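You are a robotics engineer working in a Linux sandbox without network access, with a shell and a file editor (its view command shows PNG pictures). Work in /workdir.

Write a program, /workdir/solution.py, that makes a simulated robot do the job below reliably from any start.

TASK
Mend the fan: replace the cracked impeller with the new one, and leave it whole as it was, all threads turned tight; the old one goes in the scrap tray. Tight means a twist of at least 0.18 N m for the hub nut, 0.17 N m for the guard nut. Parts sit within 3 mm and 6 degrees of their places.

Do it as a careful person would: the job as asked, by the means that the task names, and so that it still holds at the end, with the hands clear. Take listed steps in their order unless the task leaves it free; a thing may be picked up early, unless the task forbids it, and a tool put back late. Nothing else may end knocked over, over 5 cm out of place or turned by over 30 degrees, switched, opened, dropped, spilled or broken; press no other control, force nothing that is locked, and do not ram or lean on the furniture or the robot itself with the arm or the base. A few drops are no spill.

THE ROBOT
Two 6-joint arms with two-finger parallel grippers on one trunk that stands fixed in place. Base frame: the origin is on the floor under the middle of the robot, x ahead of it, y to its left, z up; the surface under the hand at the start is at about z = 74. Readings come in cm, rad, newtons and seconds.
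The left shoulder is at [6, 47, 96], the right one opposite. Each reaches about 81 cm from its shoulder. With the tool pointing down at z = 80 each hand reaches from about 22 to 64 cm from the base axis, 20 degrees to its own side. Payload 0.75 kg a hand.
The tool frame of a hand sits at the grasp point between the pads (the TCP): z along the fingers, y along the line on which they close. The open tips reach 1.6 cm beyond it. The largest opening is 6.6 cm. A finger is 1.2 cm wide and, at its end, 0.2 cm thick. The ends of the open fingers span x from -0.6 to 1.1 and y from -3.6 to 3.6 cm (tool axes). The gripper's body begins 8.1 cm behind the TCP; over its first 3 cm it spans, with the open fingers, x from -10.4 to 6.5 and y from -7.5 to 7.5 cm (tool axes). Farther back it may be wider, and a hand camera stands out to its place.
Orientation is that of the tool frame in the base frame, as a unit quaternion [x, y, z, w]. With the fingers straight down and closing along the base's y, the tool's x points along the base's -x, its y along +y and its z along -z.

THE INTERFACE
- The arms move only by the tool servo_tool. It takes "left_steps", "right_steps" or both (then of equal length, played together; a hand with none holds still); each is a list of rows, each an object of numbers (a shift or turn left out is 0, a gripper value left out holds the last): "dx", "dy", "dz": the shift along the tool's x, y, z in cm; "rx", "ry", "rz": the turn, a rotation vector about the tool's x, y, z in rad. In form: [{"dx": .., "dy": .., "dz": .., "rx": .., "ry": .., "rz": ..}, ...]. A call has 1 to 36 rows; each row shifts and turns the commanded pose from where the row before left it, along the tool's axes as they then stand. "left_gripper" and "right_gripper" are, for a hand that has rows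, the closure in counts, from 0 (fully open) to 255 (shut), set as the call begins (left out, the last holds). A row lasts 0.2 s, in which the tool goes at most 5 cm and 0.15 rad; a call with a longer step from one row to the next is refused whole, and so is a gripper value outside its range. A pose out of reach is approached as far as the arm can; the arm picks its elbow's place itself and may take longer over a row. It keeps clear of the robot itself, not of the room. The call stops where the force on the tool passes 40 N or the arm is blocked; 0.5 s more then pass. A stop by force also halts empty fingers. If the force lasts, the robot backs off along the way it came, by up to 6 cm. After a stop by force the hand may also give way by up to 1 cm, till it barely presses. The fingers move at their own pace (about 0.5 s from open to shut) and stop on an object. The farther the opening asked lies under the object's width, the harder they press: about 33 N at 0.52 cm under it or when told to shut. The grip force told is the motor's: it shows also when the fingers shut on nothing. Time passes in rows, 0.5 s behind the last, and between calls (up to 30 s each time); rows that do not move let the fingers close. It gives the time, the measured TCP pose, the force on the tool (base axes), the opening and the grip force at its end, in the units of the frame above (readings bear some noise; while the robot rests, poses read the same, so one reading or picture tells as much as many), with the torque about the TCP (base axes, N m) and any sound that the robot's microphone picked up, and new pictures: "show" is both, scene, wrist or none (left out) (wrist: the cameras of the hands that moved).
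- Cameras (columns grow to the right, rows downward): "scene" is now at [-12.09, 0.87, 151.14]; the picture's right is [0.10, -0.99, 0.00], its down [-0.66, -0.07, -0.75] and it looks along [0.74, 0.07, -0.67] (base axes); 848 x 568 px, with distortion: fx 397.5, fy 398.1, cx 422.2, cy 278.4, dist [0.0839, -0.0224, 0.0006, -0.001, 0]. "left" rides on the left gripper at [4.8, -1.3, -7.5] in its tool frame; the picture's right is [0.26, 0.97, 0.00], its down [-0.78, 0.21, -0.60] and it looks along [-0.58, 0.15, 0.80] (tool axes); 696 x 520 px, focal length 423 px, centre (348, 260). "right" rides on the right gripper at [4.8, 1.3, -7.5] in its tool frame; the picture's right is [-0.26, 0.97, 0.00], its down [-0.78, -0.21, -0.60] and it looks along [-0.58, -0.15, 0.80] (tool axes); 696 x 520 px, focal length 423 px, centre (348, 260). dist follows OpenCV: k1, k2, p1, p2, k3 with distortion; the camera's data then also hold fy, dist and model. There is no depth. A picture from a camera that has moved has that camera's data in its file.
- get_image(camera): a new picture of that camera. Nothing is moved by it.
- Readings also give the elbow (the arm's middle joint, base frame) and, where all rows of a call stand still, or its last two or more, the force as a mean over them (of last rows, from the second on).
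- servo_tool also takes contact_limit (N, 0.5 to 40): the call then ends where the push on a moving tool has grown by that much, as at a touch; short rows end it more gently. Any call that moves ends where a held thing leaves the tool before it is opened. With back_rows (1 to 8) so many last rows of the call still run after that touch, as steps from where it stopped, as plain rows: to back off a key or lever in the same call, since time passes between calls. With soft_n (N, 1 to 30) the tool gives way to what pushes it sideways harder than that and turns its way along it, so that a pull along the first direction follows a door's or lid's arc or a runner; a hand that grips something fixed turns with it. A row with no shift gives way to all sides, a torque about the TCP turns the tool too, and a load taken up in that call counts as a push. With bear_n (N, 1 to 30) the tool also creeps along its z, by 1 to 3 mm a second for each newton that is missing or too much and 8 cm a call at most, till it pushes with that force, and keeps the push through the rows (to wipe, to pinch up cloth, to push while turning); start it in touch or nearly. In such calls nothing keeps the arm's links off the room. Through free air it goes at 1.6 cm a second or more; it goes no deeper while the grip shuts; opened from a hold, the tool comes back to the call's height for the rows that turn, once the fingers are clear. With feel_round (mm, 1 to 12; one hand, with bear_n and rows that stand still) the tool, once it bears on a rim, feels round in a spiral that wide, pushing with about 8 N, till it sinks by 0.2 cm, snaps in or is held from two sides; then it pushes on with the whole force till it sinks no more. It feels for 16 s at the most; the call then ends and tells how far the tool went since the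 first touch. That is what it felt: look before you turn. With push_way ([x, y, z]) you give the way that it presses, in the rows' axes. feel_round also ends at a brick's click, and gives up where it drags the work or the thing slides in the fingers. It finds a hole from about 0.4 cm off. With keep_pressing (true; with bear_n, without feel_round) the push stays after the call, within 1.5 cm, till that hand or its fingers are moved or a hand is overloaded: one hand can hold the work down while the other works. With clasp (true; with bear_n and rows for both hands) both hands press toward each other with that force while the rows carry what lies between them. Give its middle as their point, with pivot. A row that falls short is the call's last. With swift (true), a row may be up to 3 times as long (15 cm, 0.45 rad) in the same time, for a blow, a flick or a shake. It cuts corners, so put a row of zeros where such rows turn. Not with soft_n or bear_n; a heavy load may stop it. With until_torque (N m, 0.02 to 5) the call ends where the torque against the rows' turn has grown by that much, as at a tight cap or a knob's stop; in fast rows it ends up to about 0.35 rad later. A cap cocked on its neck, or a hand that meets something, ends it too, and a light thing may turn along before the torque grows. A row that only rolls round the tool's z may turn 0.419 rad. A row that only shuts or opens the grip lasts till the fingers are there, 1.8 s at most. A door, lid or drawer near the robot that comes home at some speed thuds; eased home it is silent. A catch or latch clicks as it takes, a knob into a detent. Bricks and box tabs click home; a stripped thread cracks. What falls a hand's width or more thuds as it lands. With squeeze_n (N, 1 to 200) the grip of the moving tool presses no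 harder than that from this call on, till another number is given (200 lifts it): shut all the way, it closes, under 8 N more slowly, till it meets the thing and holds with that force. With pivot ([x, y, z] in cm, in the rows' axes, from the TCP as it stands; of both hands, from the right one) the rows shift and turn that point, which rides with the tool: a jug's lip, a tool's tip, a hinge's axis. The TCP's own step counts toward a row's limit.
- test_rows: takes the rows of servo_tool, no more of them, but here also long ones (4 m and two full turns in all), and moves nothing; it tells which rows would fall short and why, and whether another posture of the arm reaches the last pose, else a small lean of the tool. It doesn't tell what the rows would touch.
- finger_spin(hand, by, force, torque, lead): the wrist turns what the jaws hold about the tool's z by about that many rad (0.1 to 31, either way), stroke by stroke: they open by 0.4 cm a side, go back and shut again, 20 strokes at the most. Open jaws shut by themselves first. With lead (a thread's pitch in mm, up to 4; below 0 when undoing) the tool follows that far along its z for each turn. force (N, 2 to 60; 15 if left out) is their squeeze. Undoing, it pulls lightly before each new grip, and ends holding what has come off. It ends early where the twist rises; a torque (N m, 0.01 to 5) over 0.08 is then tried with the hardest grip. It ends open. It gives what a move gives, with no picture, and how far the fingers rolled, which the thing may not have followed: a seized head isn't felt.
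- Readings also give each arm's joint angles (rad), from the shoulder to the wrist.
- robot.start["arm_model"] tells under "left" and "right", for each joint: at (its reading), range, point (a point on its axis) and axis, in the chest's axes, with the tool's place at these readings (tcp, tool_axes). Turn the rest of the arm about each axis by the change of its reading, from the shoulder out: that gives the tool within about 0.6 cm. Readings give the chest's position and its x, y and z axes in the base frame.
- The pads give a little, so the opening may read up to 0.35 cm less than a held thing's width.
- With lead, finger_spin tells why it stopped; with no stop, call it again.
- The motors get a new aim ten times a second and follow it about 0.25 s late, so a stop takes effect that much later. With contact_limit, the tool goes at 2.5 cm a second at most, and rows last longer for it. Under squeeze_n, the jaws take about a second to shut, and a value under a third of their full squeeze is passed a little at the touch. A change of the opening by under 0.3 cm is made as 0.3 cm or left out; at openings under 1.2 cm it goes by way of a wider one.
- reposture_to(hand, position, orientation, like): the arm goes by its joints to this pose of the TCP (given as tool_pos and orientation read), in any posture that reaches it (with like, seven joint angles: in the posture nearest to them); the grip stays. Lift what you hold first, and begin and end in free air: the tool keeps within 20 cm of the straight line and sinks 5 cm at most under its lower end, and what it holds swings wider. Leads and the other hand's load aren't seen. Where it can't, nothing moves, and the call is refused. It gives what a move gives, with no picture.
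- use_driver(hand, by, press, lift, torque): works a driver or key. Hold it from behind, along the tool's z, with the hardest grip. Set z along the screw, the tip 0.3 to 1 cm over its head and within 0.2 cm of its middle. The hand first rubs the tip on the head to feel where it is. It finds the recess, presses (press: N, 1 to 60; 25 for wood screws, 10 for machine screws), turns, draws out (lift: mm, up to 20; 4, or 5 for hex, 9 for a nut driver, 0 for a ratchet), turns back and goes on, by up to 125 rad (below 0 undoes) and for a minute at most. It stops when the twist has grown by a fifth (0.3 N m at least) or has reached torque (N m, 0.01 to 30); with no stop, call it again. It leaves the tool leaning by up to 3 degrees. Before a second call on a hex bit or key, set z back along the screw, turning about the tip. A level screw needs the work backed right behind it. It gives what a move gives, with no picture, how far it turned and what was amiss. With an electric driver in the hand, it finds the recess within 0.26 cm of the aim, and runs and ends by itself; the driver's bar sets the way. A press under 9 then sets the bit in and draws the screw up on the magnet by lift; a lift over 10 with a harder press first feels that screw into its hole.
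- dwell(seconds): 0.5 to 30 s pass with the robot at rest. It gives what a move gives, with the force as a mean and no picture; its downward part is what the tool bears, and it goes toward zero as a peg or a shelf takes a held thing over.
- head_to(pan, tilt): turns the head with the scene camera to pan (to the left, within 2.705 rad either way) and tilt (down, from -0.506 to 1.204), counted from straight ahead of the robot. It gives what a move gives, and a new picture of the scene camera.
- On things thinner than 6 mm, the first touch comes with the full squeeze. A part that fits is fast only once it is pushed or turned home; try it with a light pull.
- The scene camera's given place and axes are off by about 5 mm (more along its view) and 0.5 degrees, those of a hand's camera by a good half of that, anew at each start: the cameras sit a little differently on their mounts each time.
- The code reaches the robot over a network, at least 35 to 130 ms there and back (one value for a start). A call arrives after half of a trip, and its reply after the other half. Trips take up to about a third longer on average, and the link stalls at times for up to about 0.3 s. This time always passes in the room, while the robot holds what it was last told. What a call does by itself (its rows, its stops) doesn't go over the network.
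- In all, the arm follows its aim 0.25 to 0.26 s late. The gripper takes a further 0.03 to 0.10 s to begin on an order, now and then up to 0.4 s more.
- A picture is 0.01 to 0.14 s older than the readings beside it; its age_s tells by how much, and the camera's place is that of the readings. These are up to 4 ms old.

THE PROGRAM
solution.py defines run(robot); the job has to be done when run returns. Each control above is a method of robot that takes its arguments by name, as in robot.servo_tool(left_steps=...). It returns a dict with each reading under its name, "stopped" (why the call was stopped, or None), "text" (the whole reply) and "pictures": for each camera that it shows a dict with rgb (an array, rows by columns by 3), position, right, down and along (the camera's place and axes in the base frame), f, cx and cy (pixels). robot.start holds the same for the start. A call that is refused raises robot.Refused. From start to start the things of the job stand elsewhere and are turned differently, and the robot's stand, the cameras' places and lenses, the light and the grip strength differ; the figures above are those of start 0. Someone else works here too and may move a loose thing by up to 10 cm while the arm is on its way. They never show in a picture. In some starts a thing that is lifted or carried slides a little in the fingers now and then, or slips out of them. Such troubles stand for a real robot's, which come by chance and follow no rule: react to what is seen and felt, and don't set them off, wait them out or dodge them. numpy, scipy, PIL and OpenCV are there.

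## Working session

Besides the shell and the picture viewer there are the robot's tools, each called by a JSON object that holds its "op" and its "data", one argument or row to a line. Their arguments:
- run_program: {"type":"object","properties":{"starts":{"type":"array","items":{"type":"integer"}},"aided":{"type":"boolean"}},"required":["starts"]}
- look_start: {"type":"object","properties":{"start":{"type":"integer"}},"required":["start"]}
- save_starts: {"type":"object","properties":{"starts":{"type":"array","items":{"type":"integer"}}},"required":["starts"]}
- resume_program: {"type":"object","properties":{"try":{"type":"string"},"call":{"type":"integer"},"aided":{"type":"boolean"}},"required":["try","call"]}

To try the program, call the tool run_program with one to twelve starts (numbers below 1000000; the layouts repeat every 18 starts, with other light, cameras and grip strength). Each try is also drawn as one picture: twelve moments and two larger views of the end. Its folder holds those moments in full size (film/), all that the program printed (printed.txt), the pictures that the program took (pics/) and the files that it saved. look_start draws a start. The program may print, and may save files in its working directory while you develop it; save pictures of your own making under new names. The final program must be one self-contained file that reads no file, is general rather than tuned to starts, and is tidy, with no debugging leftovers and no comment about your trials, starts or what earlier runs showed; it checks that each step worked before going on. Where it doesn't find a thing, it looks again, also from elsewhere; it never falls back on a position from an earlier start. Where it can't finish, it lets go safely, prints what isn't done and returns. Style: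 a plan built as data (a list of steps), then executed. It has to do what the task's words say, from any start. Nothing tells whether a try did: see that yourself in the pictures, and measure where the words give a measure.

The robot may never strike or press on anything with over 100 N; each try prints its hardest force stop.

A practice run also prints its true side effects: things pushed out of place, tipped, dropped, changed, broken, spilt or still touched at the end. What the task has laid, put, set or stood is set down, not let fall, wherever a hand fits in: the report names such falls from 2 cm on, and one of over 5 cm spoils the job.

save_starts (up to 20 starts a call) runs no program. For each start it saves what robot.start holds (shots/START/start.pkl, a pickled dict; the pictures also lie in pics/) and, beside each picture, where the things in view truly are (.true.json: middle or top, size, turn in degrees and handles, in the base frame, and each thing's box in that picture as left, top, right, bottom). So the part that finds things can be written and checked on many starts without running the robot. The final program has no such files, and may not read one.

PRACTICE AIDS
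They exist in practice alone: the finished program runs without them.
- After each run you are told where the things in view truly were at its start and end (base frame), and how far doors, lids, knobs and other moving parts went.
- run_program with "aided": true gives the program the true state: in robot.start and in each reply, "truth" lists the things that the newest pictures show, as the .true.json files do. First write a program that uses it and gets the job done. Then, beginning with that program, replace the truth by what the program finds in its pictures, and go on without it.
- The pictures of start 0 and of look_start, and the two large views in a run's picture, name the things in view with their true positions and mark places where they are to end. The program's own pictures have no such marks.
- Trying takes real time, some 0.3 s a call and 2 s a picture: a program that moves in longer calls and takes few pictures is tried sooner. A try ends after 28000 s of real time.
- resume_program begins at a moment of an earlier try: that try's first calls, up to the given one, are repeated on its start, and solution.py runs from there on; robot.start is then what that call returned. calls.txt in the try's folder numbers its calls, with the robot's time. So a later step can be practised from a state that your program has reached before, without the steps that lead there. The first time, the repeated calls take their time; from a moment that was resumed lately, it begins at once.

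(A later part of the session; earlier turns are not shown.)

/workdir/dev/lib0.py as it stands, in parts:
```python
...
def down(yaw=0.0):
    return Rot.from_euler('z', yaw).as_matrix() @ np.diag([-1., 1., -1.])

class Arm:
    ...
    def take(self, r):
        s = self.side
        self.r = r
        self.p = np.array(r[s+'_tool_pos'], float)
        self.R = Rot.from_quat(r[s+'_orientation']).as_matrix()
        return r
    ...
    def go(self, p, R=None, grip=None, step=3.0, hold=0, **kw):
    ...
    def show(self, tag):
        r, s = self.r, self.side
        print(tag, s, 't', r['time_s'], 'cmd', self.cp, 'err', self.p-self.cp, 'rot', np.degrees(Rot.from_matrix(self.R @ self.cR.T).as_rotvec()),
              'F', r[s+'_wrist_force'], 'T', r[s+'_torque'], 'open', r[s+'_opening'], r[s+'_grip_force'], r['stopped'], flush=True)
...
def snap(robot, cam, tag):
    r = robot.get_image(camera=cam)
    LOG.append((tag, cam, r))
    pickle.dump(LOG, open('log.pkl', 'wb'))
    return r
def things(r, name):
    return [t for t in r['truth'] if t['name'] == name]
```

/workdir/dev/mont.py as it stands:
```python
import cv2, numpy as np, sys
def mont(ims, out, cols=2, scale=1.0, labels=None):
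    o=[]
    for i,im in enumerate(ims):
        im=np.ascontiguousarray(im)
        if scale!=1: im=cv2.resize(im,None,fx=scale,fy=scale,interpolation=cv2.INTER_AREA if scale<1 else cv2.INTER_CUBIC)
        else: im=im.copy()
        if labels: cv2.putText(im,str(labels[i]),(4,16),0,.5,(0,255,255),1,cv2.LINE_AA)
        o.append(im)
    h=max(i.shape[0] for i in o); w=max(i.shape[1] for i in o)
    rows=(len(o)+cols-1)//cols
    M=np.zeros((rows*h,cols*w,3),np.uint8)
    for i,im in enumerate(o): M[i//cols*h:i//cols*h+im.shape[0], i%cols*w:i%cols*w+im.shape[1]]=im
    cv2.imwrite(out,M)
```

View /workdir/v/a.png

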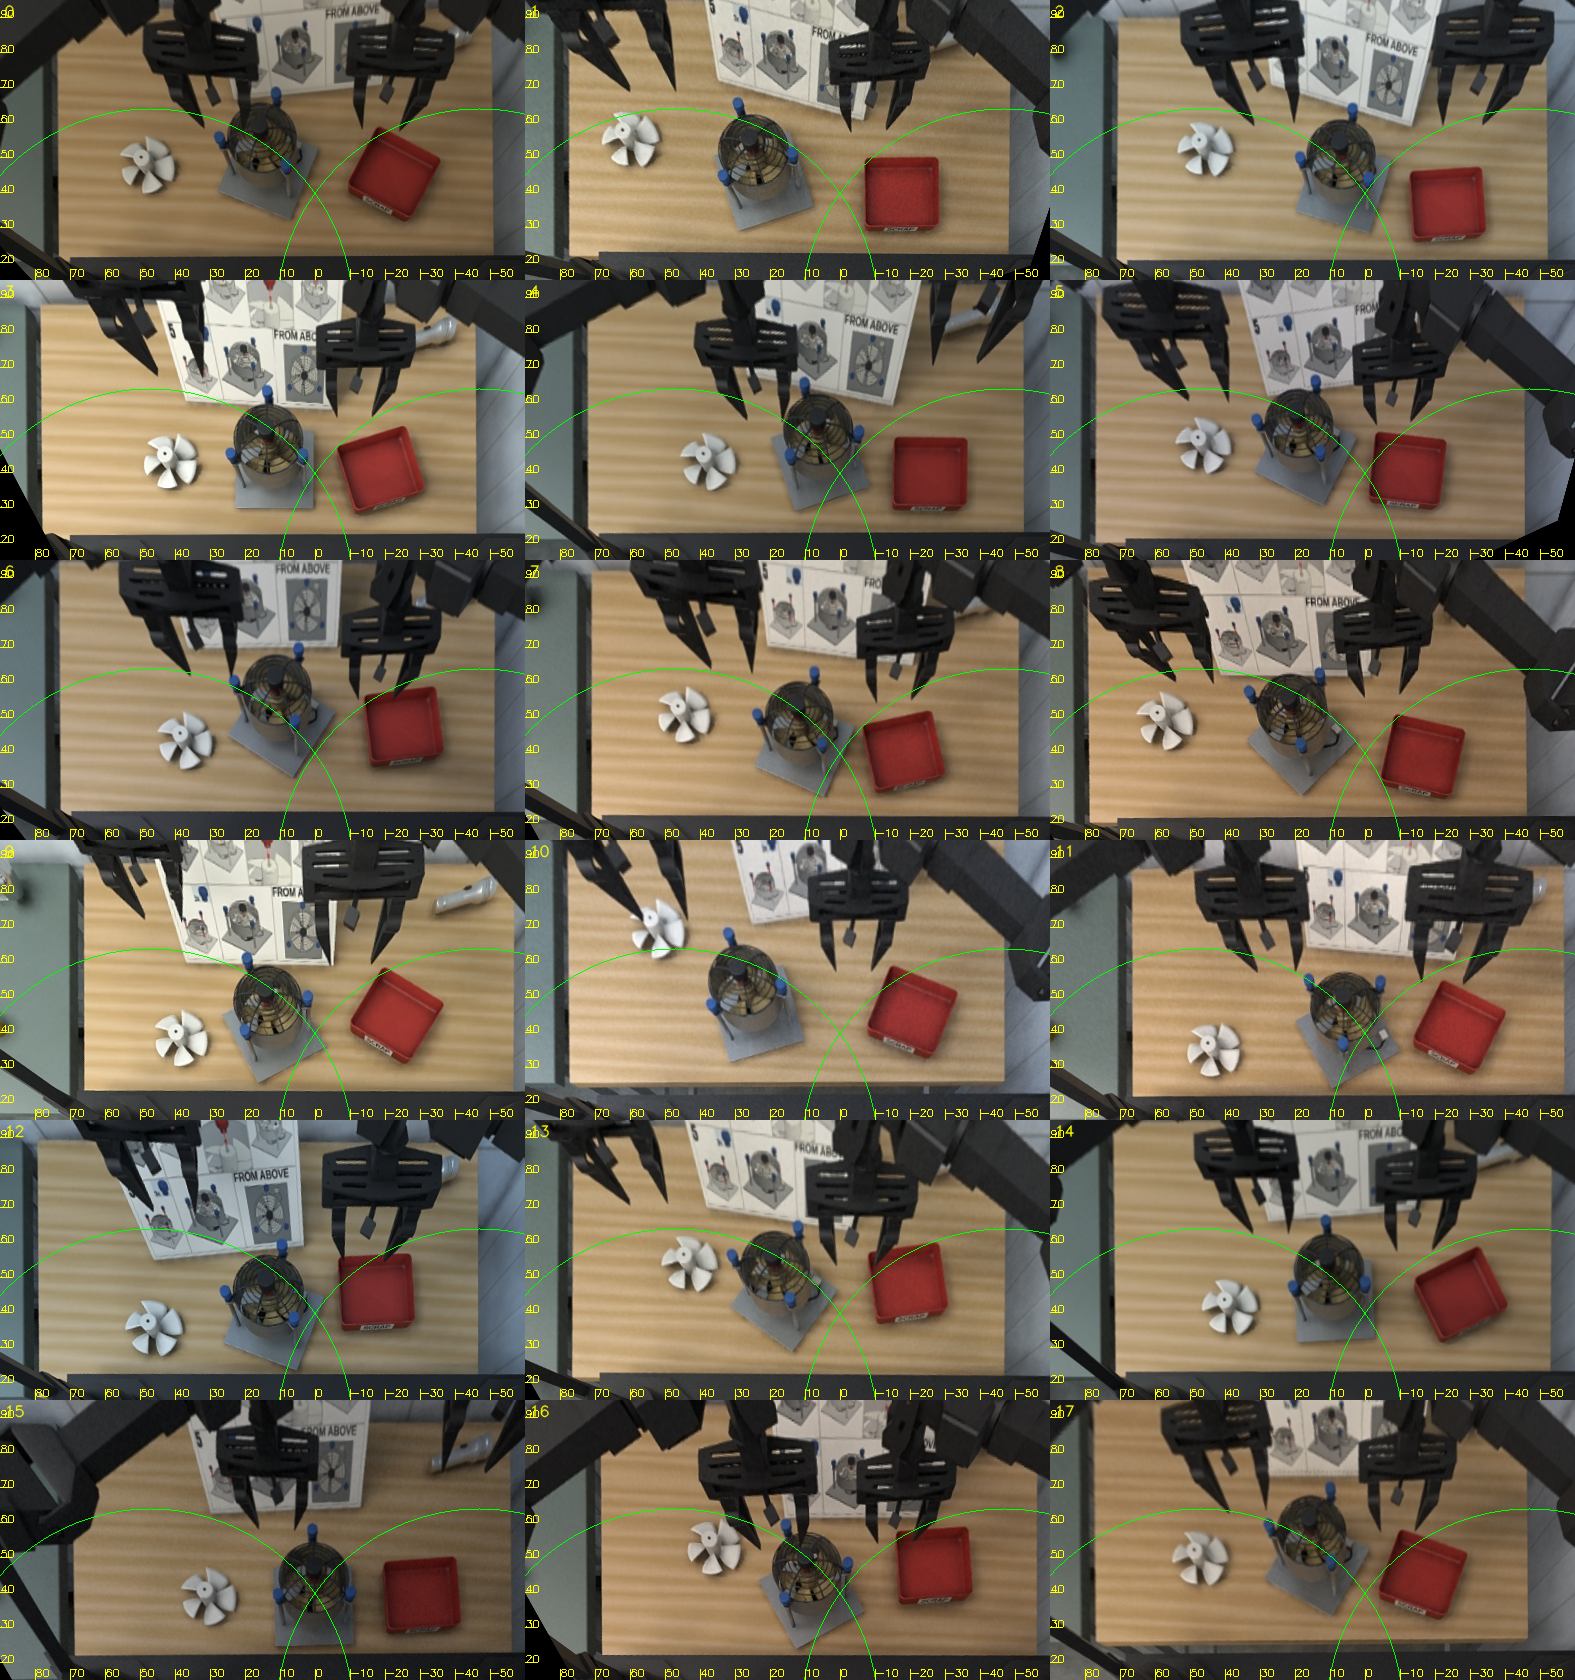

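```bash
cd /workdir
python3 -c "
import sys; sys.path.insert(0,'dev')
from mont import *
import pickle
L=pickle.load(open('runs/002_start3/log.pkl','rb'))
ims=[r['pictures'][c]['rgb'][:,:,::-1] for t,c,r in L]
g=lambda i:(255*(i/255.)**0.6).astype(np.uint8)
mont([g(ims[5][60:220,290:450]),g(ims[7][60:220,290:450]),g(ims[3][280:440,240:400]),g(ims[9][90:250,130:290]),g(ims[9][170:330,420:580]),g(ims[10][120:280,280:440])],'v/a.png',3,3.2)
"
```

```text
(no output)
```

View /workdir/v/a.png

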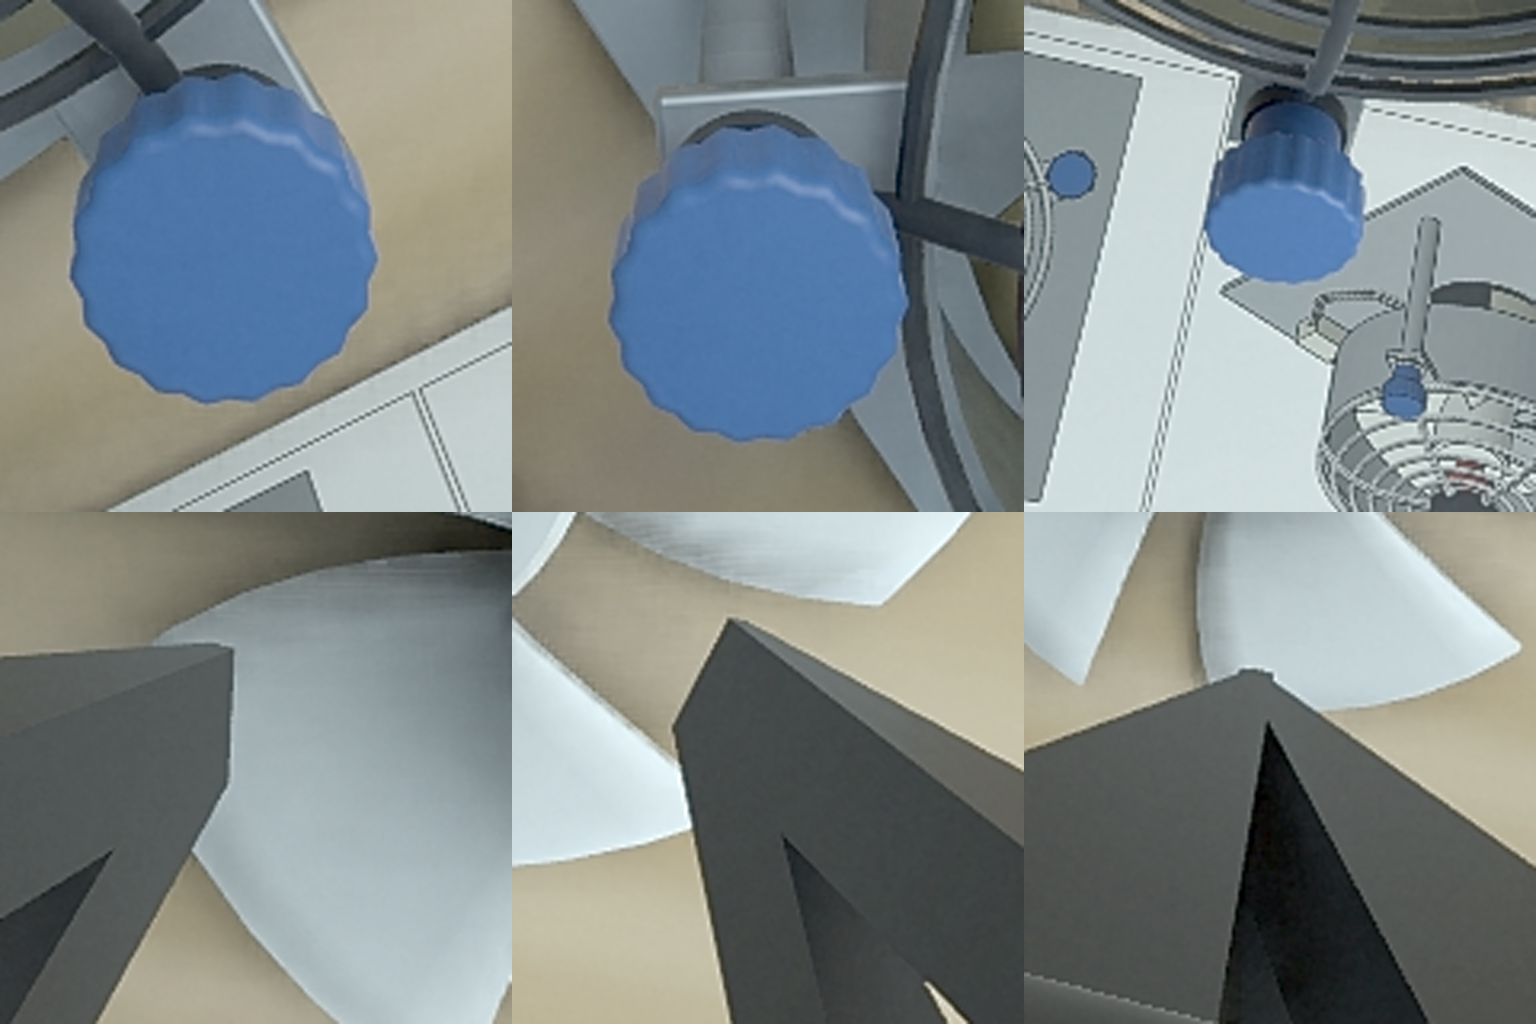

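```bash
cd /workdir; cat > dev/vis0.py <<'EOF'
from scipy.optimize import least_squares
def camaxes(c): 
    return np.stack([c['right'], c['down'], c['along']], 1)
def proj(c,P):
    d=(np.asarray(P,float)-c['position'])@camaxes(c)
    return np.stack([c['cx']+c['f']*d[...,0]/d[...,2], c['cy']+c['f']*d[...,1]/d[...,2]],-1)
def blue_mask(rgb):
    f=cv2.GaussianBlur(rgb.astype(np.float32),(0,0),0.8)
    return (((f[...,2]-f[...,0])/(f[...,2]+f[...,0]+12)>0.36)&(f[...,2]>1.25*f[...,1])).astype(np.uint8)
def red_mask(rgb):
    f=cv2.GaussianBlur(rgb.astype(np.float32),(0,0),0.8)
    return (((f[...,0]-f[...,1])/(f[...,0]+f[...,1]+12)>0.33)).astype(np.uint8)
def fit_head(c, mask, guess, r=1.25, h=1.2):
    """guess: top centre (read frame)"""
    n,lab,st,ce=cv2.connectedComponentsWithStats(mask)
    u=proj(c,guess)
    ks=[k for k in range(1,n) if st[k,4]>300]
    k=min(ks,key=lambda k:np.linalg.norm(ce[k]-u))
    pts=np.argwhere(lab==k)[:,::-1].astype(float)
    a=np.linspace(0,2*np.pi,36,endpoint=False); D=np.stack([np.cos(a),np.sin(a)],1)
    sup=(pts@D.T).max(0)+0.3
    t=np.linspace(0,2*np.pi,120); ring=np.stack([r*np.cos(t),r*np.sin(t),0*t],1); body=np.vstack([ring,ring-[0,0,h]])
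    f=lambda p:(proj(c,p+body)@D.T).max(0)-sup
    s=least_squares(f,guess,loss='soft_l1',f_scale=1)
    return s.x, np.sqrt(np.mean(s.fun**2))
EOF
cat > dev/e2.py <<'EOF'
def settle(A, p, R=None, n=3, tol=0.06):
    p=np.array(p,float)
    A.go(p,R,hold=2)
    for i in range(n):
        e=p-A.p
        if np.linalg.norm(e)<tol: break
        A.go(A.cp+e,hold=2)
def truth(r,*names):
    for t in r['truth']:
        if t['name'] in names: print('   truth',t['name'],t.get('centre'),t['yaw'],t['tilt'])
def run(robot):
    L, Rr = Arm(robot,'left'), Arm(robot,'right')
    S = robot.start
    fan = np.array(things(S,'fan frame')[0]['centre'])
    Rr.go([30,-35,105], down(0))
    R=down(-0.8)
    settle(L,[fan[0],fan[1],93],R)
    settle(L,[fan[0],fan[1],88.8],R)
    snap(robot,'left','knob')
    L.go(L.cp,grip=255,hold=4)
    snap(robot,'left','knob')
    u=np.array([6-fan[0],47-fan[1],0]); u/=np.linalg.norm(u)
    for i in range(5):
        L.go(L.cp+u*1.2,step=0.4,hold=2)
        truth(robot.get_image(camera='scene'),'fan frame')
    L.go(L.cp,grip=0,hold=4)
    L.go(L.cp+[0,0,7])
    r=snap(robot,'scene','scene'); truth(r,'fan frame','guard nut')
    c=np.array(things(r,'guard nut')[2]['centre'])+[0,0,1.1]
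    settle(L,c+[0,0,4],R)
    for dz in (2.5,2.5):
        r=snap(robot,'left','nut'); pic=r['pictures']['left']
        c,rms=fit_head(pic,blue_mask(pic['rgb']),c); print('nut',c,rms)
        settle(L,c+[0,0,dz],R)
    settle(L,c+[0,0,0.4],R)
    snap(robot,'left','nut')
    L.go(L.cp,grip=255,hold=4)
    r=snap(robot,'left','nut'); truth(r,'guard nut')
    for i in range(3):
        r=L.take(robot.finger_spin(hand='left',by=-31,force=30,lead=-1.0)); L.show('spin'); print(r['text'].split('left_tool_pos')[0], r['text'].split('head pan')[1], [k for k in r if k not in S])
        print(r['left_joint angles'])
        r=snap(robot,'left','spin'); truth(r,'guard nut','fan frame')
        if L.r['left_grip_force']>3: break
EOF
cat dev/lib0.py dev/vis0.py dev/e2.py > solution.py
```

```text
(no output)
```

{"op": "run_program", "data": {
  "starts": [3],
  "aided": true
}}

```text
start 3: the program ran to its end; ended at 101 s after 50 calls; force stops 0; side effects: none; picture: runs/003_start3/film.png
truly, at the start (base frame, cm): fan frame middle [40.3, 10.6, 79.7], turned -91.0 degrees; new impeller middle [42.1, 39.6, 76.0], turned -129.0 degrees; fan guard middle [41.4, 10.6, 86.3], turned -91.0 degrees; hub nut middle [40.3, 10.6, 85.0], turned -91.0 degrees; guard nut middle [50.2, 10.5, 85.7], turned -91.0 degrees; guard nut middle [35.5, 19.3, 85.7], turned -91.0 degrees; guard nut middle [35.2, 2.1, 85.7], turned -91.0 degrees; cracked impeller middle [40.3, 10.6, 81.8], turned -91.0 degrees; fan scrap top [38.5, -18.6, 74.4], turned -73.0 degrees; scrap tray middle [38.5, -18.6, 75.7], turned -73.0 degrees; leaflet middle [68.0, 14.0, 87.3], turned -94.0 degrees
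truly, at the end (base frame, cm): fan frame middle [36.8, 13.8, 79.7], turned -90.0 degrees; new impeller middle [42.1, 39.6, 76.0], turned -129.0 degrees; fan guard middle [37.9, 13.8, 86.3], turned -90.0 degrees; hub nut middle [36.8, 13.8, 85.0], turned -90.0 degrees; guard nut middle [31.9, 22.4, 85.7], turned -90.0 degrees; guard nut middle [31.8, 5.2, 85.7], turned -82.0 degrees; cracked impeller middle [36.8, 13.8, 81.8], turned -90.0 degrees; fan scrap top [38.5, -18.6, 74.4], turned -73.0 degrees; scrap tray middle [38.5, -18.6, 75.7], turned -73.0 degrees; leaflet middle [68.0, 14.0, 87.3], turned -94.0 degrees
.4] T [0.01, 0.02, 0.02] open 6.59 0.1 None
go left t 40.6 cmd [31.68  5.98 89.35] err [0.07 0.13 0.09] rot [0.45 0.18 0.19] F [-3.1, 3.7, -0.9] T [-0.01, 0.02, 0.0] open 6.59 0.1 None
go left t 41.8 cmd [31.58  6.01 89.13] err [0.25 0.   0.31] rot [ 0.06 -0.15  0.19] F [0.6, -0.4, 0.9] T [-0.03, 0.06, 0.0] open 6.59 0.0 None
go left t 43.1 cmd [31.4   6.14 88.91] err [ 0.38 -0.07  0.24] rot [ 0.06 -0.15  0.19] F [-0.1, -0.5, 0.7] T [0.0, 0.06, -0.05] open 6.59 0.1 None
go left t 44.3 cmd [31.65  6.14 87.12] err [ 0.24 -0.34  0.72] rot [-0.43 -0.44  0.15] F [0.3, -1.0, 3.4] T [0.08, -0.03, 0.01] open 6.59 0.0 None
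go left t 45.5 cmd [31.4   6.49 86.39] err [ 0.36 -0.73  1.14] rot [-1.32 -1.06 -0.21] F [2.0, -4.2, 10.6] T [0.27, -0.21, 0.01] open 6.59 0.0 None
go left t 46.7 cmd [31.29  6.87 85.98] err [ 0.45 -1.09  1.55] rot [-2.01 -1.51 -0.21] F [2.2, -5.3, 11.3] T [0.34, -0.3, -0.05] open 6.55 0.1 None
go left t 47.9 cmd [31.2   7.23 85.57] err [ 0.5  -1.42  1.97] rot [-2.8  -1.92 -0.58] F [3.5, -8.6, 12.6] T [0.32, -0.26, -0.23] open 6.55 0.1 None
go left t 50.1 cmd [31.2   7.23 85.57] err [ 0.22 -0.69  1.13] rot [-1.3  -1.32 -0.47] F [0.6, -4.0, 8.3] T [0.05, -0.14, -0.07] open 2.29 33.3 None
   truth guard nut [32.0, 22.8, 85.7] -92.0 0
   truth guard nut [31.5, 5.6, 85.7] -91.0 0
spin left t 98.7 cmd [31.2   7.23 85.57] err [-0.42 -0.72  2.38] rot [ 1.28  0.96 10.31] F [-1.1, -0.2, -0.3] T [-0.01, -0.01, 0.01] open 6.59 0.1 it turns too hard, or the strokes slip, at about 0.56 N m
time_s: 98.7
 , tilt: [0.005, 0.984]
fingers rolled: -1.1
strokes: 3
stopped: it turns too hard, or the strokes slip, at about 0.56 N m ['left_mean force', 'right_mean force', 'fingers rolled', 'strokes']
[1.019, 0.524, 0.0, 1.424, 0.005, 1.222, 0.398]
   truth fan frame [36.8, 13.8, 79.7] -90.0 0
   truth guard nut [46.7, 13.7, 85.7] -84.0 0
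   truth guard nut [31.9, 22.4, 85.7] -90.0 0
   truth guard nut [31.8, 5.2, 85.7] -82.0 0
spin left t 101.2 cmd [31.2   7.23 85.57] err [-0.38 -0.58  2.39] rot [ 1.74  0.88 10.31] F [-1.3, 1.9, -0.7] T [-0.03, -0.01, -0.02] open 0.0 26.0 the jaws are shut, and hold nothing
time_s: 101.2
 , tilt: [0.005, 0.984]
fingers rolled: 0.0
strokes: 0
stopped: the jaws are shut, and hold nothing ['left_mean force', 'right_mean force', 'fingers rolled', 'strokes']
[1.019, 0.524, 0.0, 1.424, 0.002, 1.227, 0.398]
   truth fan frame [36.8, 13.8, 79.7] -90.0 0
   truth guard nut [31.9, 22.4, 85.7] -90.0 0
   truth guard nut [31.8, 5.2, 85.7] -82.0 0
```

```bash
cd /workdir; cut -c1-220 runs/003_start3/printed.txt | head -62; python3 -c "
import sys; sys.path.insert(0,'dev')
from mont import *
import pickle
L=pickle.load(open('runs/003_start3/log.pkl','rb'))
L=[l for l in L if l[1]=='left']
ims=[r['pictures'][c]['rgb'][:340,100:600,::-1] for t,c,r in L]
mont(ims,'v/a.png',3,1,[l[0] for l in L])
"
```

```text
go right t 2.6 cmd [ 30. -35. 105.] err [ 0.36  0.25 -0.06] rot [ 0.8   0.11 -0.23] F [1.9, 0.9, 1.2] T [0.0, -0.04, -0.06] open 6.59 0.0 None
go left t 5.2 cmd [40.3 10.6 93. ] err [-0.24 -0.07 -0.1 ] rot [0.39 0.33 0.3 ] F [-2.3, 1.9, -0.8] T [0.0, 0.01, 0.03] open 6.59 0.0 None
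go left t 6.4 cmd [40.54 10.67 93.1 ] err [-0.3  -0.11 -0.06] rot [0.39 0.33 0.19] F [-2.9, 2.2, -0.5] T [-0.01, -0.02, 0.04] open 6.59 0.0 None
go left t 7.6 cmd [40.6  10.71 93.06] err [-0.34 -0.16 -0.01] rot [0.39 0.33 0.19] F [-2.4, 2.1, -1.1] T [-0.07, 0.01, 0.06] open 6.59 0.2 None
go left t 8.8 cmd [40.64 10.76 93.01] err [-0.26 -0.19  0.03] rot [0.24 0.27 0.19] F [-1.9, 1.8, -1.1] T [0.02, 0.04, 0.03] open 6.59 0.1 None
go left t 10.2 cmd [40.3 10.6 88.8] err [ 0.22 -0.16  0.42] rot [-0.19 -0.17  0.3 ] F [0.8, -0.2, 1.8] T [0.03, 0.05, 0.0] open 6.59 0.1 None
go left t 11.4 cmd [40.08 10.76 88.38] err [ 0.27 -0.13  0.28] rot [-0.04 -0.11  0.3 ] F [0.7, -0.4, 1.9] T [0.08, -0.01, -0.02] open 6.59 0.0 None
go left t 12.6 cmd [40.03 10.73 88.52] err [ 0.31 -0.09  0.14] rot [ 0.06 -0.15  0.3 ] F [-0.4, 0.2, 2.1] T [0.01, -0.06, -0.04] open 6.59 0.0 None
go left t 13.8 cmd [39.99 10.69 88.66] err [ 0.33 -0.04  0.  ] rot [ 0.11 -0.04  0.19] F [1.7, -0.9, 1.7] T [0.02, -0.08, -0.04] open 6.59 0.1 None
go left t 15.8 cmd [39.99 10.69 88.66] err [0.61 0.19 0.05] rot [ 0.12 -0.3   0.45] F [2.7, -1.6, 2.4] T [0.11, -0.02, 0.03] open 3.81 33.6 None
go left t 17.5 cmd [39.17 11.56 88.66] err [ 1.34 -0.57  0.04] rot [-1.29 -1.57  0.4 ] F [12.9, -11.8, -0.3] T [0.03, -0.12, 0.03] open 3.81 33.2 None
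   truth fan frame [40.2, 10.7, 79.7] -91.0 0
go left t 19.2 cmd [38.34 12.44 88.66] err [ 1.15 -0.54  0.07] rot [-1.24 -1.47  0.3 ] F [11.9, -11.7, 0.2] T [-0.05, -0.07, 0.0] open 3.81 32.3 None
   truth fan frame [39.2, 11.6, 79.7] -91.0 0
go left t 20.9 cmd [37.52 13.31 88.66] err [ 1.06 -0.57  0.05] rot [-1.15 -1.25  0.19] F [12.2, -11.0, -0.5] T [-0.09, -0.01, 0.05] open 3.81 32.7 None
   truth fan frame [38.3, 12.4, 79.7] -91.0 0
go left t 22.7 cmd [36.7  14.18 88.66] err [ 1.07 -0.62  0.08] rot [-1.3  -1.32  0.3 ] F [11.9, -10.7, 0.0] T [-0.05, -0.04, 0.05] open 3.81 33.1 None
   truth fan frame [37.5, 13.2, 79.7] -92.0 0
go left t 24.4 cmd [35.88 15.06 88.66] err [ 1.07 -0.68  0.08] rot [-1.26 -1.21  0.3 ] F [11.8, -11.3, -0.2] T [-0.13, 0.0, 0.09] open 3.81 32.8 None
   truth fan frame [36.7, 14.0, 79.7] -92.0 0
go left t 26.3 cmd [35.88 15.06 88.66] err [ 0.34 -0.42  0.02] rot [-0.3  -0.12  0.19] F [3.2, -3.7, 2.8] T [-0.06, 0.07, 0.05] open 6.59 0.2 None
go left t 27.5 cmd [35.88 15.06 95.66] err [-0.2   0.18 -1.16] rot [1.06 1.04 0.15] F [-0.7, 0.6, -1.1] T [-0.04, 0.01, 0.02] open 6.59 0.1 None
   truth fan frame [36.7, 14.0, 79.7] -92.0 0
   truth guard nut [46.6, 13.7, 85.7] -92.0 0
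   truth guard nut [32.0, 22.7, 85.7] -92.0 0
   truth guard nut [31.5, 5.6, 85.7] -92.0 0
go left t 29.5 cmd [31.5  5.6 90.8] err [0.01 0.29 0.05] rot [ 0.45  0.18 -0.21] F [-2.4, 2.3, -0.2] T [0.01, -0.01, 0.0] open 6.59 0.1 None
go left t 30.7 cmd [31.49  5.31 90.75] err [0.18 0.31 0.06] rot [0.41 0.08 0.19] F [-2.0, 3.0, 0.0] T [-0.01, 0.01, -0.02] open 6.59 0.0 None
go left t 31.9 cmd [31.32  5.29 90.74] err [ 0.24  0.22 -0.04] rot [0.41 0.08 0.04] F [-0.2, 1.7, 0.3] T [0.01, 0.02, -0.05] open 6.59 0.1 None
go left t 33.1 cmd [31.26  5.38 90.84] err [ 0.31  0.11 -0.15] rot [0.41 0.08 0.04] F [0.5, 0.1, 0.6] T [0.01, 0.05, 0.0] open 6.59 0.1 None
nut [31.58  6.23 86.69] 1.0628777974659087
go left t 34.5 cmd [31.58  6.23 89.19] err [-0.03 -0.16 -0.09] rot [0.26 0.02 0.19] F [1.6, -1.4, 0.4] T [0.04, 0.03, 0.03] open 6.59 0.1 None
go left t 35.7 cmd [31.61  6.4  89.28] err [-0.01 -0.12 -0.31] rot [0.41 0.08 0.19] F [1.4, -2.3, 0.1] T [0.0, 0.02, 0.02] open 6.59 0.0 None
go left t 36.9 cmd [31.59  6.35 89.49] err [-0.01  0.02 -0.51] rot [0.75 0.3  0.15] F [-0.2, -1.1, 0.1] T [0.0, 0.04, 0.02] open 6.59 0.0 None
go left t 38.1 cmd [31.6   6.22 89.7 ] err [-0.07  0.27 -0.69] rot [1.05 0.43 0.15] F [-0.6, 0.2, -1.1] T [-0.02, 0.0, 0.04] open 6.59 0.0 None
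nut [31.65  6.14 86.72] 1.169173892051018
go left t 39.4 cmd [31.65  6.14 89.22] err [-0.04  0.17 -0.14] rot [0.75 0.3  0.19] F [-1.4, 2.2, 0.4] T [0.01, 0.02, 0.02] open 6.59 0.1 None
go left t 40.6 cmd [31.68  5.98 89.35] err [0.07 0.13 0.09] rot [0.45 0.18 0.19] F [-3.1, 3.7, -0.9] T [-0.01, 0.02, 0.0] open 6.59 0.1 None
go left t 41.8 cmd [31.58  6.01 89.13] err [0.25 0.   0.31] rot [ 0.06 -0.15  0.19] F [0.6, -0.4, 0.9] T [-0.03, 0.06, 0.0] open 6.59 0.0 None
go left t 43.1 cmd [31.4   6.14 88.91] err [ 0.38 -0.07  0.24] rot [ 0.06 -0.15  0.19] F [-0.1, -0.5, 0.7] T [0.0, 0.06, -0.05] open 6.59 0.1 None
go left t 44.3 cmd [31.65  6.14 87.12] err [ 0.24 -0.34  0.72] rot [-0.43 -0.44  0.15] F [0.3, -1.0, 3.4] T [0.08, -0.03, 0.01] open 6.59 0.0 None
go left t 45.5 cmd [31.4   6.49 86.39] err [ 0.36 -0.73  1.14] rot [-1.32 -1.06 -0.21] F [2.0, -4.2, 10.6] T [0.27, -0.21, 0.01] open 6.59 0.0 None
go left t 46.7 cmd [31.29  6.87 85.98] err [ 0.45 -1.09  1.55] rot [-2.01 -1.51 -0.21] F [2.2, -5.3, 11.3] T [0.34, -0.3, -0.05] open 6.55 0.1 None
go left t 47.9 cmd [31.2   7.23 85.57] err [ 0.5  -1.42  1.97] rot [-2.8  -1.92 -0.58] F [3.5, -8.6, 12.6] T [0.32, -0.26, -0.23] open 6.55 0.1 None
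go left t 50.1 cmd [31.2   7.23 85.57] err [ 0.22 -0.69  1.13] rot [-1.3  -1.32 -0.47] F [0.6, -4.0, 8.3] T [0.05, -0.14, -0.07] open 2.29 33.3 None
   truth guard nut [32.0, 22.8, 85.7] -92.0 0
   truth guard nut [31.5, 5.6, 85.7] -91.0 0
spin left t 98.7 cmd [31.2   7.23 85.57] err [-0.42 -0.72  2.38] rot [ 1.28  0.96 10.31] F [-1.1, -0.2, -0.3] T [-0.01, -0.01, 0.01] open 6.59 0.1 it turns too hard, or the strokes slip, at about 0.56 N m
time_s: 98.7
 , tilt: [0.005, 0.984]
fingers rolled: -1.1
strokes: 3
stopped: it turns too hard, or the strokes slip, at about 0.56 N m ['left_mean force', 'right_mean force', 'fingers rolled', 'strokes']
[1.019, 0.524, 0.0, 1.424, 0.005, 1.222, 0.398]
   truth fan frame [36.8, 13.8, 79.7] -90.0 0
   truth guard nut [46.7, 13.7, 85.7] -84.0 0
   truth guard nut [31.9, 22.4, 85.7] -90.0 0
   truth guard nut [31.8, 5.2, 85.7] -82.0 0
spin left t 101.2 cmd [31.2   7.23 85.57] err [-0.38 -0.58  2.39] rot [ 1.74  0.88 10.31] F [-1.3, 1.9, -0.7] T [-0.03, -0.01, -0.02] open 0.0 26.0 the jaws are shut, and hold nothing
time_s: 101.2
 , tilt: [0.005, 0.984]
fingers rolled: 0.0
```

View /workdir/v/a.png

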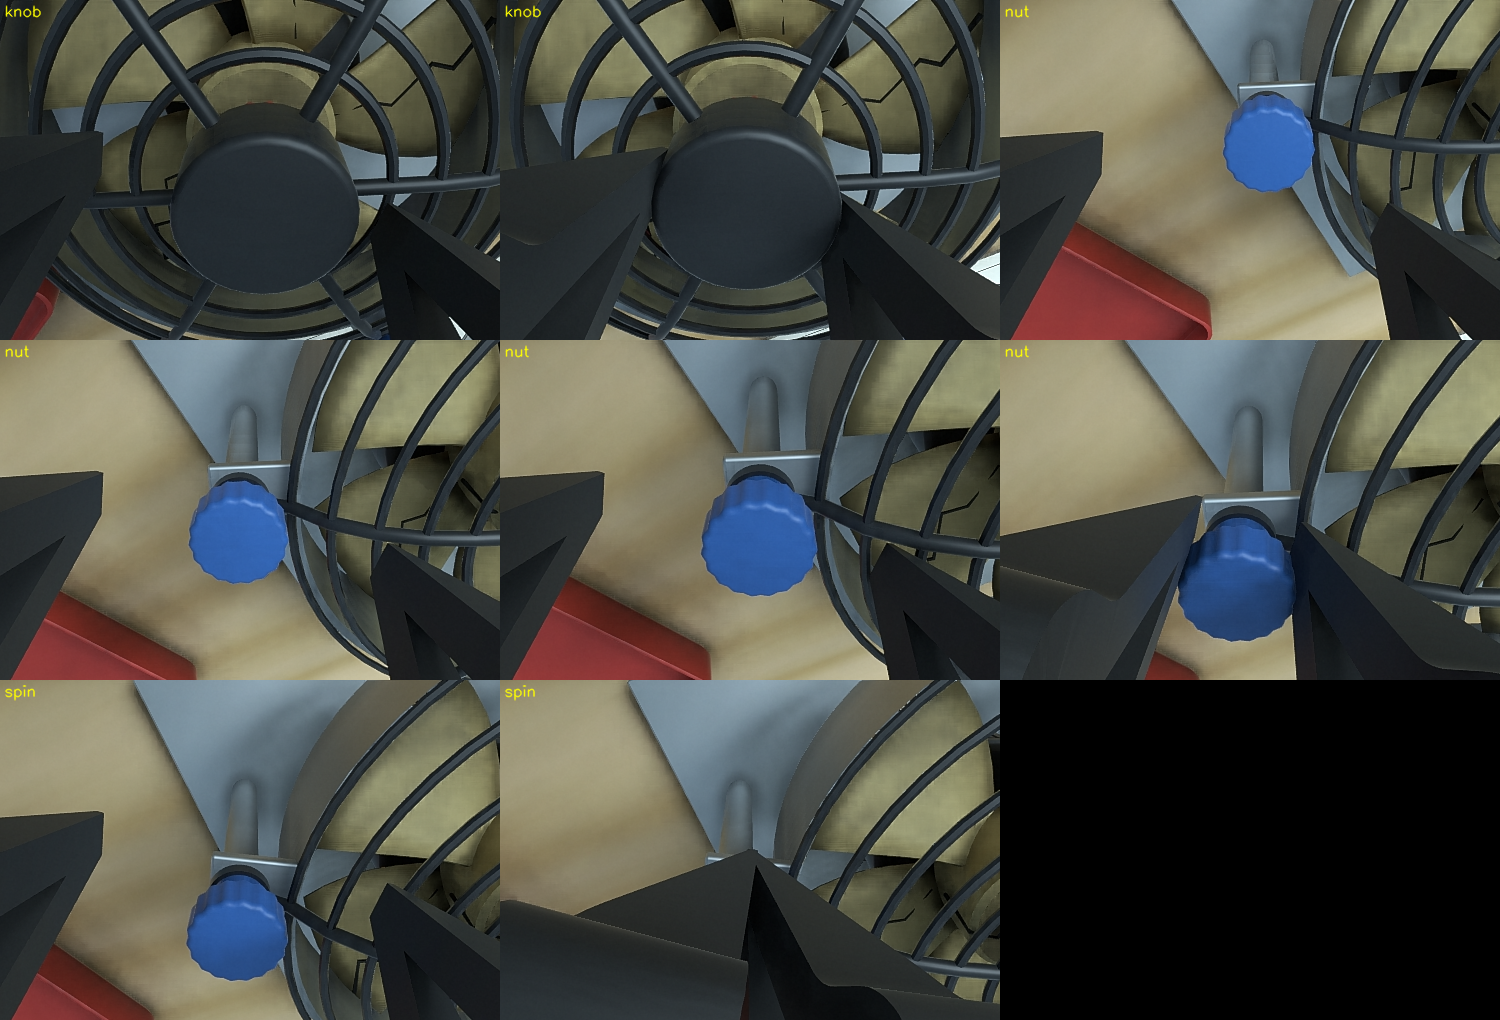

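```bash
cd /workdir
cat > dev/rec.py <<'EOF'
import pickle as _pk, cv2 as _cv, os as _os
class Recorder:
    """Development only: logs every call and reply."""
    def __init__(self, robot):
        self._r, self.start, self.Refused, self.n = robot, robot.start, robot.Refused, 0
        self._f = open('rec.pkl', 'wb'); self._put('start', {}, robot.start)
    def _put(self, name, kw, r):
        r = dict(r)
        if r.get('pictures'):
            r['pictures'] = {c: dict(p, rgb=_cv.imencode('.png', p['rgb'])[1]) for c, p in r['pictures'].items()}
        _pk.dump((name, kw, r), self._f); self._f.flush()
    def note(self, *a):
        _pk.dump(('note', a, {}), self._f); self._f.flush()
    def __getattr__(self, name):
        def call(**kw):
            r = getattr(self._r, name)(**kw); self.n += 1
            self._put(name, kw, r)
            return r
        return call
EOF
cat > dev/ld.py <<'EOF'
import pickle, cv2, glob, numpy as np
np.set_printoptions(precision=2, suppress=True, linewidth=200)
def load(run, decode=True):
    d = glob.glob(f'/workdir/runs/{int(run):03d}_*')[0] if str(run).isdigit() else run
    out=[]
    with open(d+'/rec.pkl','rb') as f:
        while True:
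            try: e=pickle.load(f)
            except Exception: break
            if decode:
                for p in (e[2].get('pictures') or {}).values(): p['rgb']=cv2.imdecode(p['rgb'],1)
            out.append(e)
    return out
EOF
cat > dev/e3.py <<'EOF'
def run(robot):
    robot=Recorder(robot)
    L, Rr = Arm(robot,'left'), Arm(robot,'right')
    L.show=lambda t:None
    rng=np.random.default_rng(0)
    Rr.go([30,-35,105], down(0))
    for base,yaw in (([40,18,97],-0.7),([35,55,90],0.2),([50,30,97],-0.4)):
        base=np.array(base,float)
        for k in range(22):
            s=[3,3,0.6,0.6,0.25][k%5]
            p=(base if s==3 else L.cp)+rng.uniform(-s,s,3)
            R=Rot.from_rotvec(rng.uniform(-1,1,3)*0.02*s).as_matrix()@(down(yaw) if s==3 else L.cR)
            L.go(p,R); robot.note('cmd',L.cp,L.cR)
            L.go(p,R,hold=1); robot.note('cmd',L.cp,L.cR)
            if k%7==0:
                for d in (1,3,10):
                    L.take(robot.dwell(seconds=d)); robot.note('cmd',L.cp,L.cR)
EOF
cat dev/rec.py dev/lib0.py dev/e3.py > solution.py
```

```text
(no output)
```

{"op": "run_program", "data": {
  "starts": [3,6]
}}

```text
start 3: the program ran to its end; ended at 325 s after 169 calls; force stops 0; side effects: none; picture: runs/004_start3/film.png
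truly, at the start (base frame, cm): fan frame middle [40.3, 10.6, 79.7], turned -91.0 degrees; new impeller middle [42.1, 39.6, 76.0], turned -129.0 degrees; fan guard middle [41.4, 10.6, 86.3], turned -91.0 degrees; hub nut middle [40.3, 10.6, 85.0], turned -91.0 degrees; guard nut middle [50.2, 10.5, 85.7], turned -91.0 degrees; guard nut middle [35.5, 19.3, 85.7], turned -91.0 degrees; guard nut middle [35.2, 2.1, 85.7], turned -91.0 degrees; cracked impeller middle [40.3, 10.6, 81.8], turned -91.0 degrees; fan scrap top [38.5, -18.6, 74.4], turned -73.0 degrees; scrap tray middle [38.5, -18.6, 75.7], turned -73.0 degrees; leaflet middle [68.0, 14.0, 87.3], turned -94.0 degrees
truly, at the end (base frame, cm): fan frame middle [40.3, 10.6, 79.7], turned -91.0 degrees; new impeller middle [42.1, 39.6, 76.0], turned -129.0 degrees; fan guard middle [41.4, 10.6, 86.3], turned -91.0 degrees; hub nut middle [40.3, 10.6, 85.0], turned -91.0 degrees; guard nut middle [50.2, 10.5, 85.7], turned -91.0 degrees; guard nut middle [35.5, 19.3, 85.7], turned -91.0 degrees; guard nut middle [35.2, 2.1, 85.7], turned -91.0 degrees; cracked impeller middle [40.3, 10.6, 81.8], turned -91.0 degrees; fan scrap top [38.5, -18.6, 74.4], turned -73.0 degrees; leaflet middle [68.0, 14.0, 87.3], turned -94.0 degrees; scrap tray middle [38.5, -18.6, 75.7], turned -73.0 degrees
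go right t 2.6 cmd [ 30. -35. 105.] err [ 0.35  0.24 -0.04] rot [ 0.57 -0.11 -0.34] F [1.9, 0.8, 1.2] T [0.0, -0.04, -0.06] open 6.59 0.0 None

start 6: the program ran to its end; ended at 319 s after 169 calls; force stops 0; side effects: none; picture: runs/004_start6/film.png
truly, at the start (base frame, cm): fan frame middle [46.7, 9.0, 79.7], turned -123.0 degrees; new impeller middle [41.2, 35.9, 76.0], turned -107.0 degrees; fan guard middle [47.6, 8.4, 86.3], turned -123.0 degrees; hub nut middle [46.7, 9.0, 85.0], turned -123.0 degrees; guard nut middle [55.0, 3.6, 85.7], turned -123.0 degrees; guard nut middle [47.2, 18.9, 85.7], turned -123.0 degrees; guard nut middle [37.9, 4.5, 85.7], turned -123.0 degrees; cracked impeller middle [46.7, 9.0, 81.8], turned -123.0 degrees; fan scrap top [44.4, -24.6, 74.4], turned -83.0 degrees; scrap tray middle [44.4, -24.6, 75.7], turned -83.0 degrees
truly, at the end (base frame, cm): fan frame middle [46.7, 9.0, 79.7], turned -123.0 degrees; new impeller middle [41.2, 35.9, 76.0], turned -107.0 degrees; fan guard middle [47.6, 8.4, 86.3], turned -123.0 degrees; hub nut middle [46.7, 9.0, 85.0], turned -123.0 degrees; guard nut middle [55.0, 3.6, 85.7], turned -123.0 degrees; guard nut middle [47.2, 18.9, 85.7], turned -123.0 degrees; guard nut middle [37.9, 4.5, 85.7], turned -123.0 degrees; cracked impeller middle [46.7, 9.0, 81.8], turned -123.0 degrees; fan scrap top [44.4, -24.6, 74.4], turned -83.0 degrees; leaflet middle [77.8, 14.4, 87.3], turned -89.0 degrees; scrap tray middle [44.4, -24.6, 75.7], turned -83.0 degrees
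go right t 2.2 cmd [ 30. -35. 105.] err [ 0.09  0.21 -0.1 ] rot [ 0.69  0.   -0.34] F [2.3, 1.4, 0.5] T [-0.05, -0.02, -0.03] open 6.6 0.0 None
```

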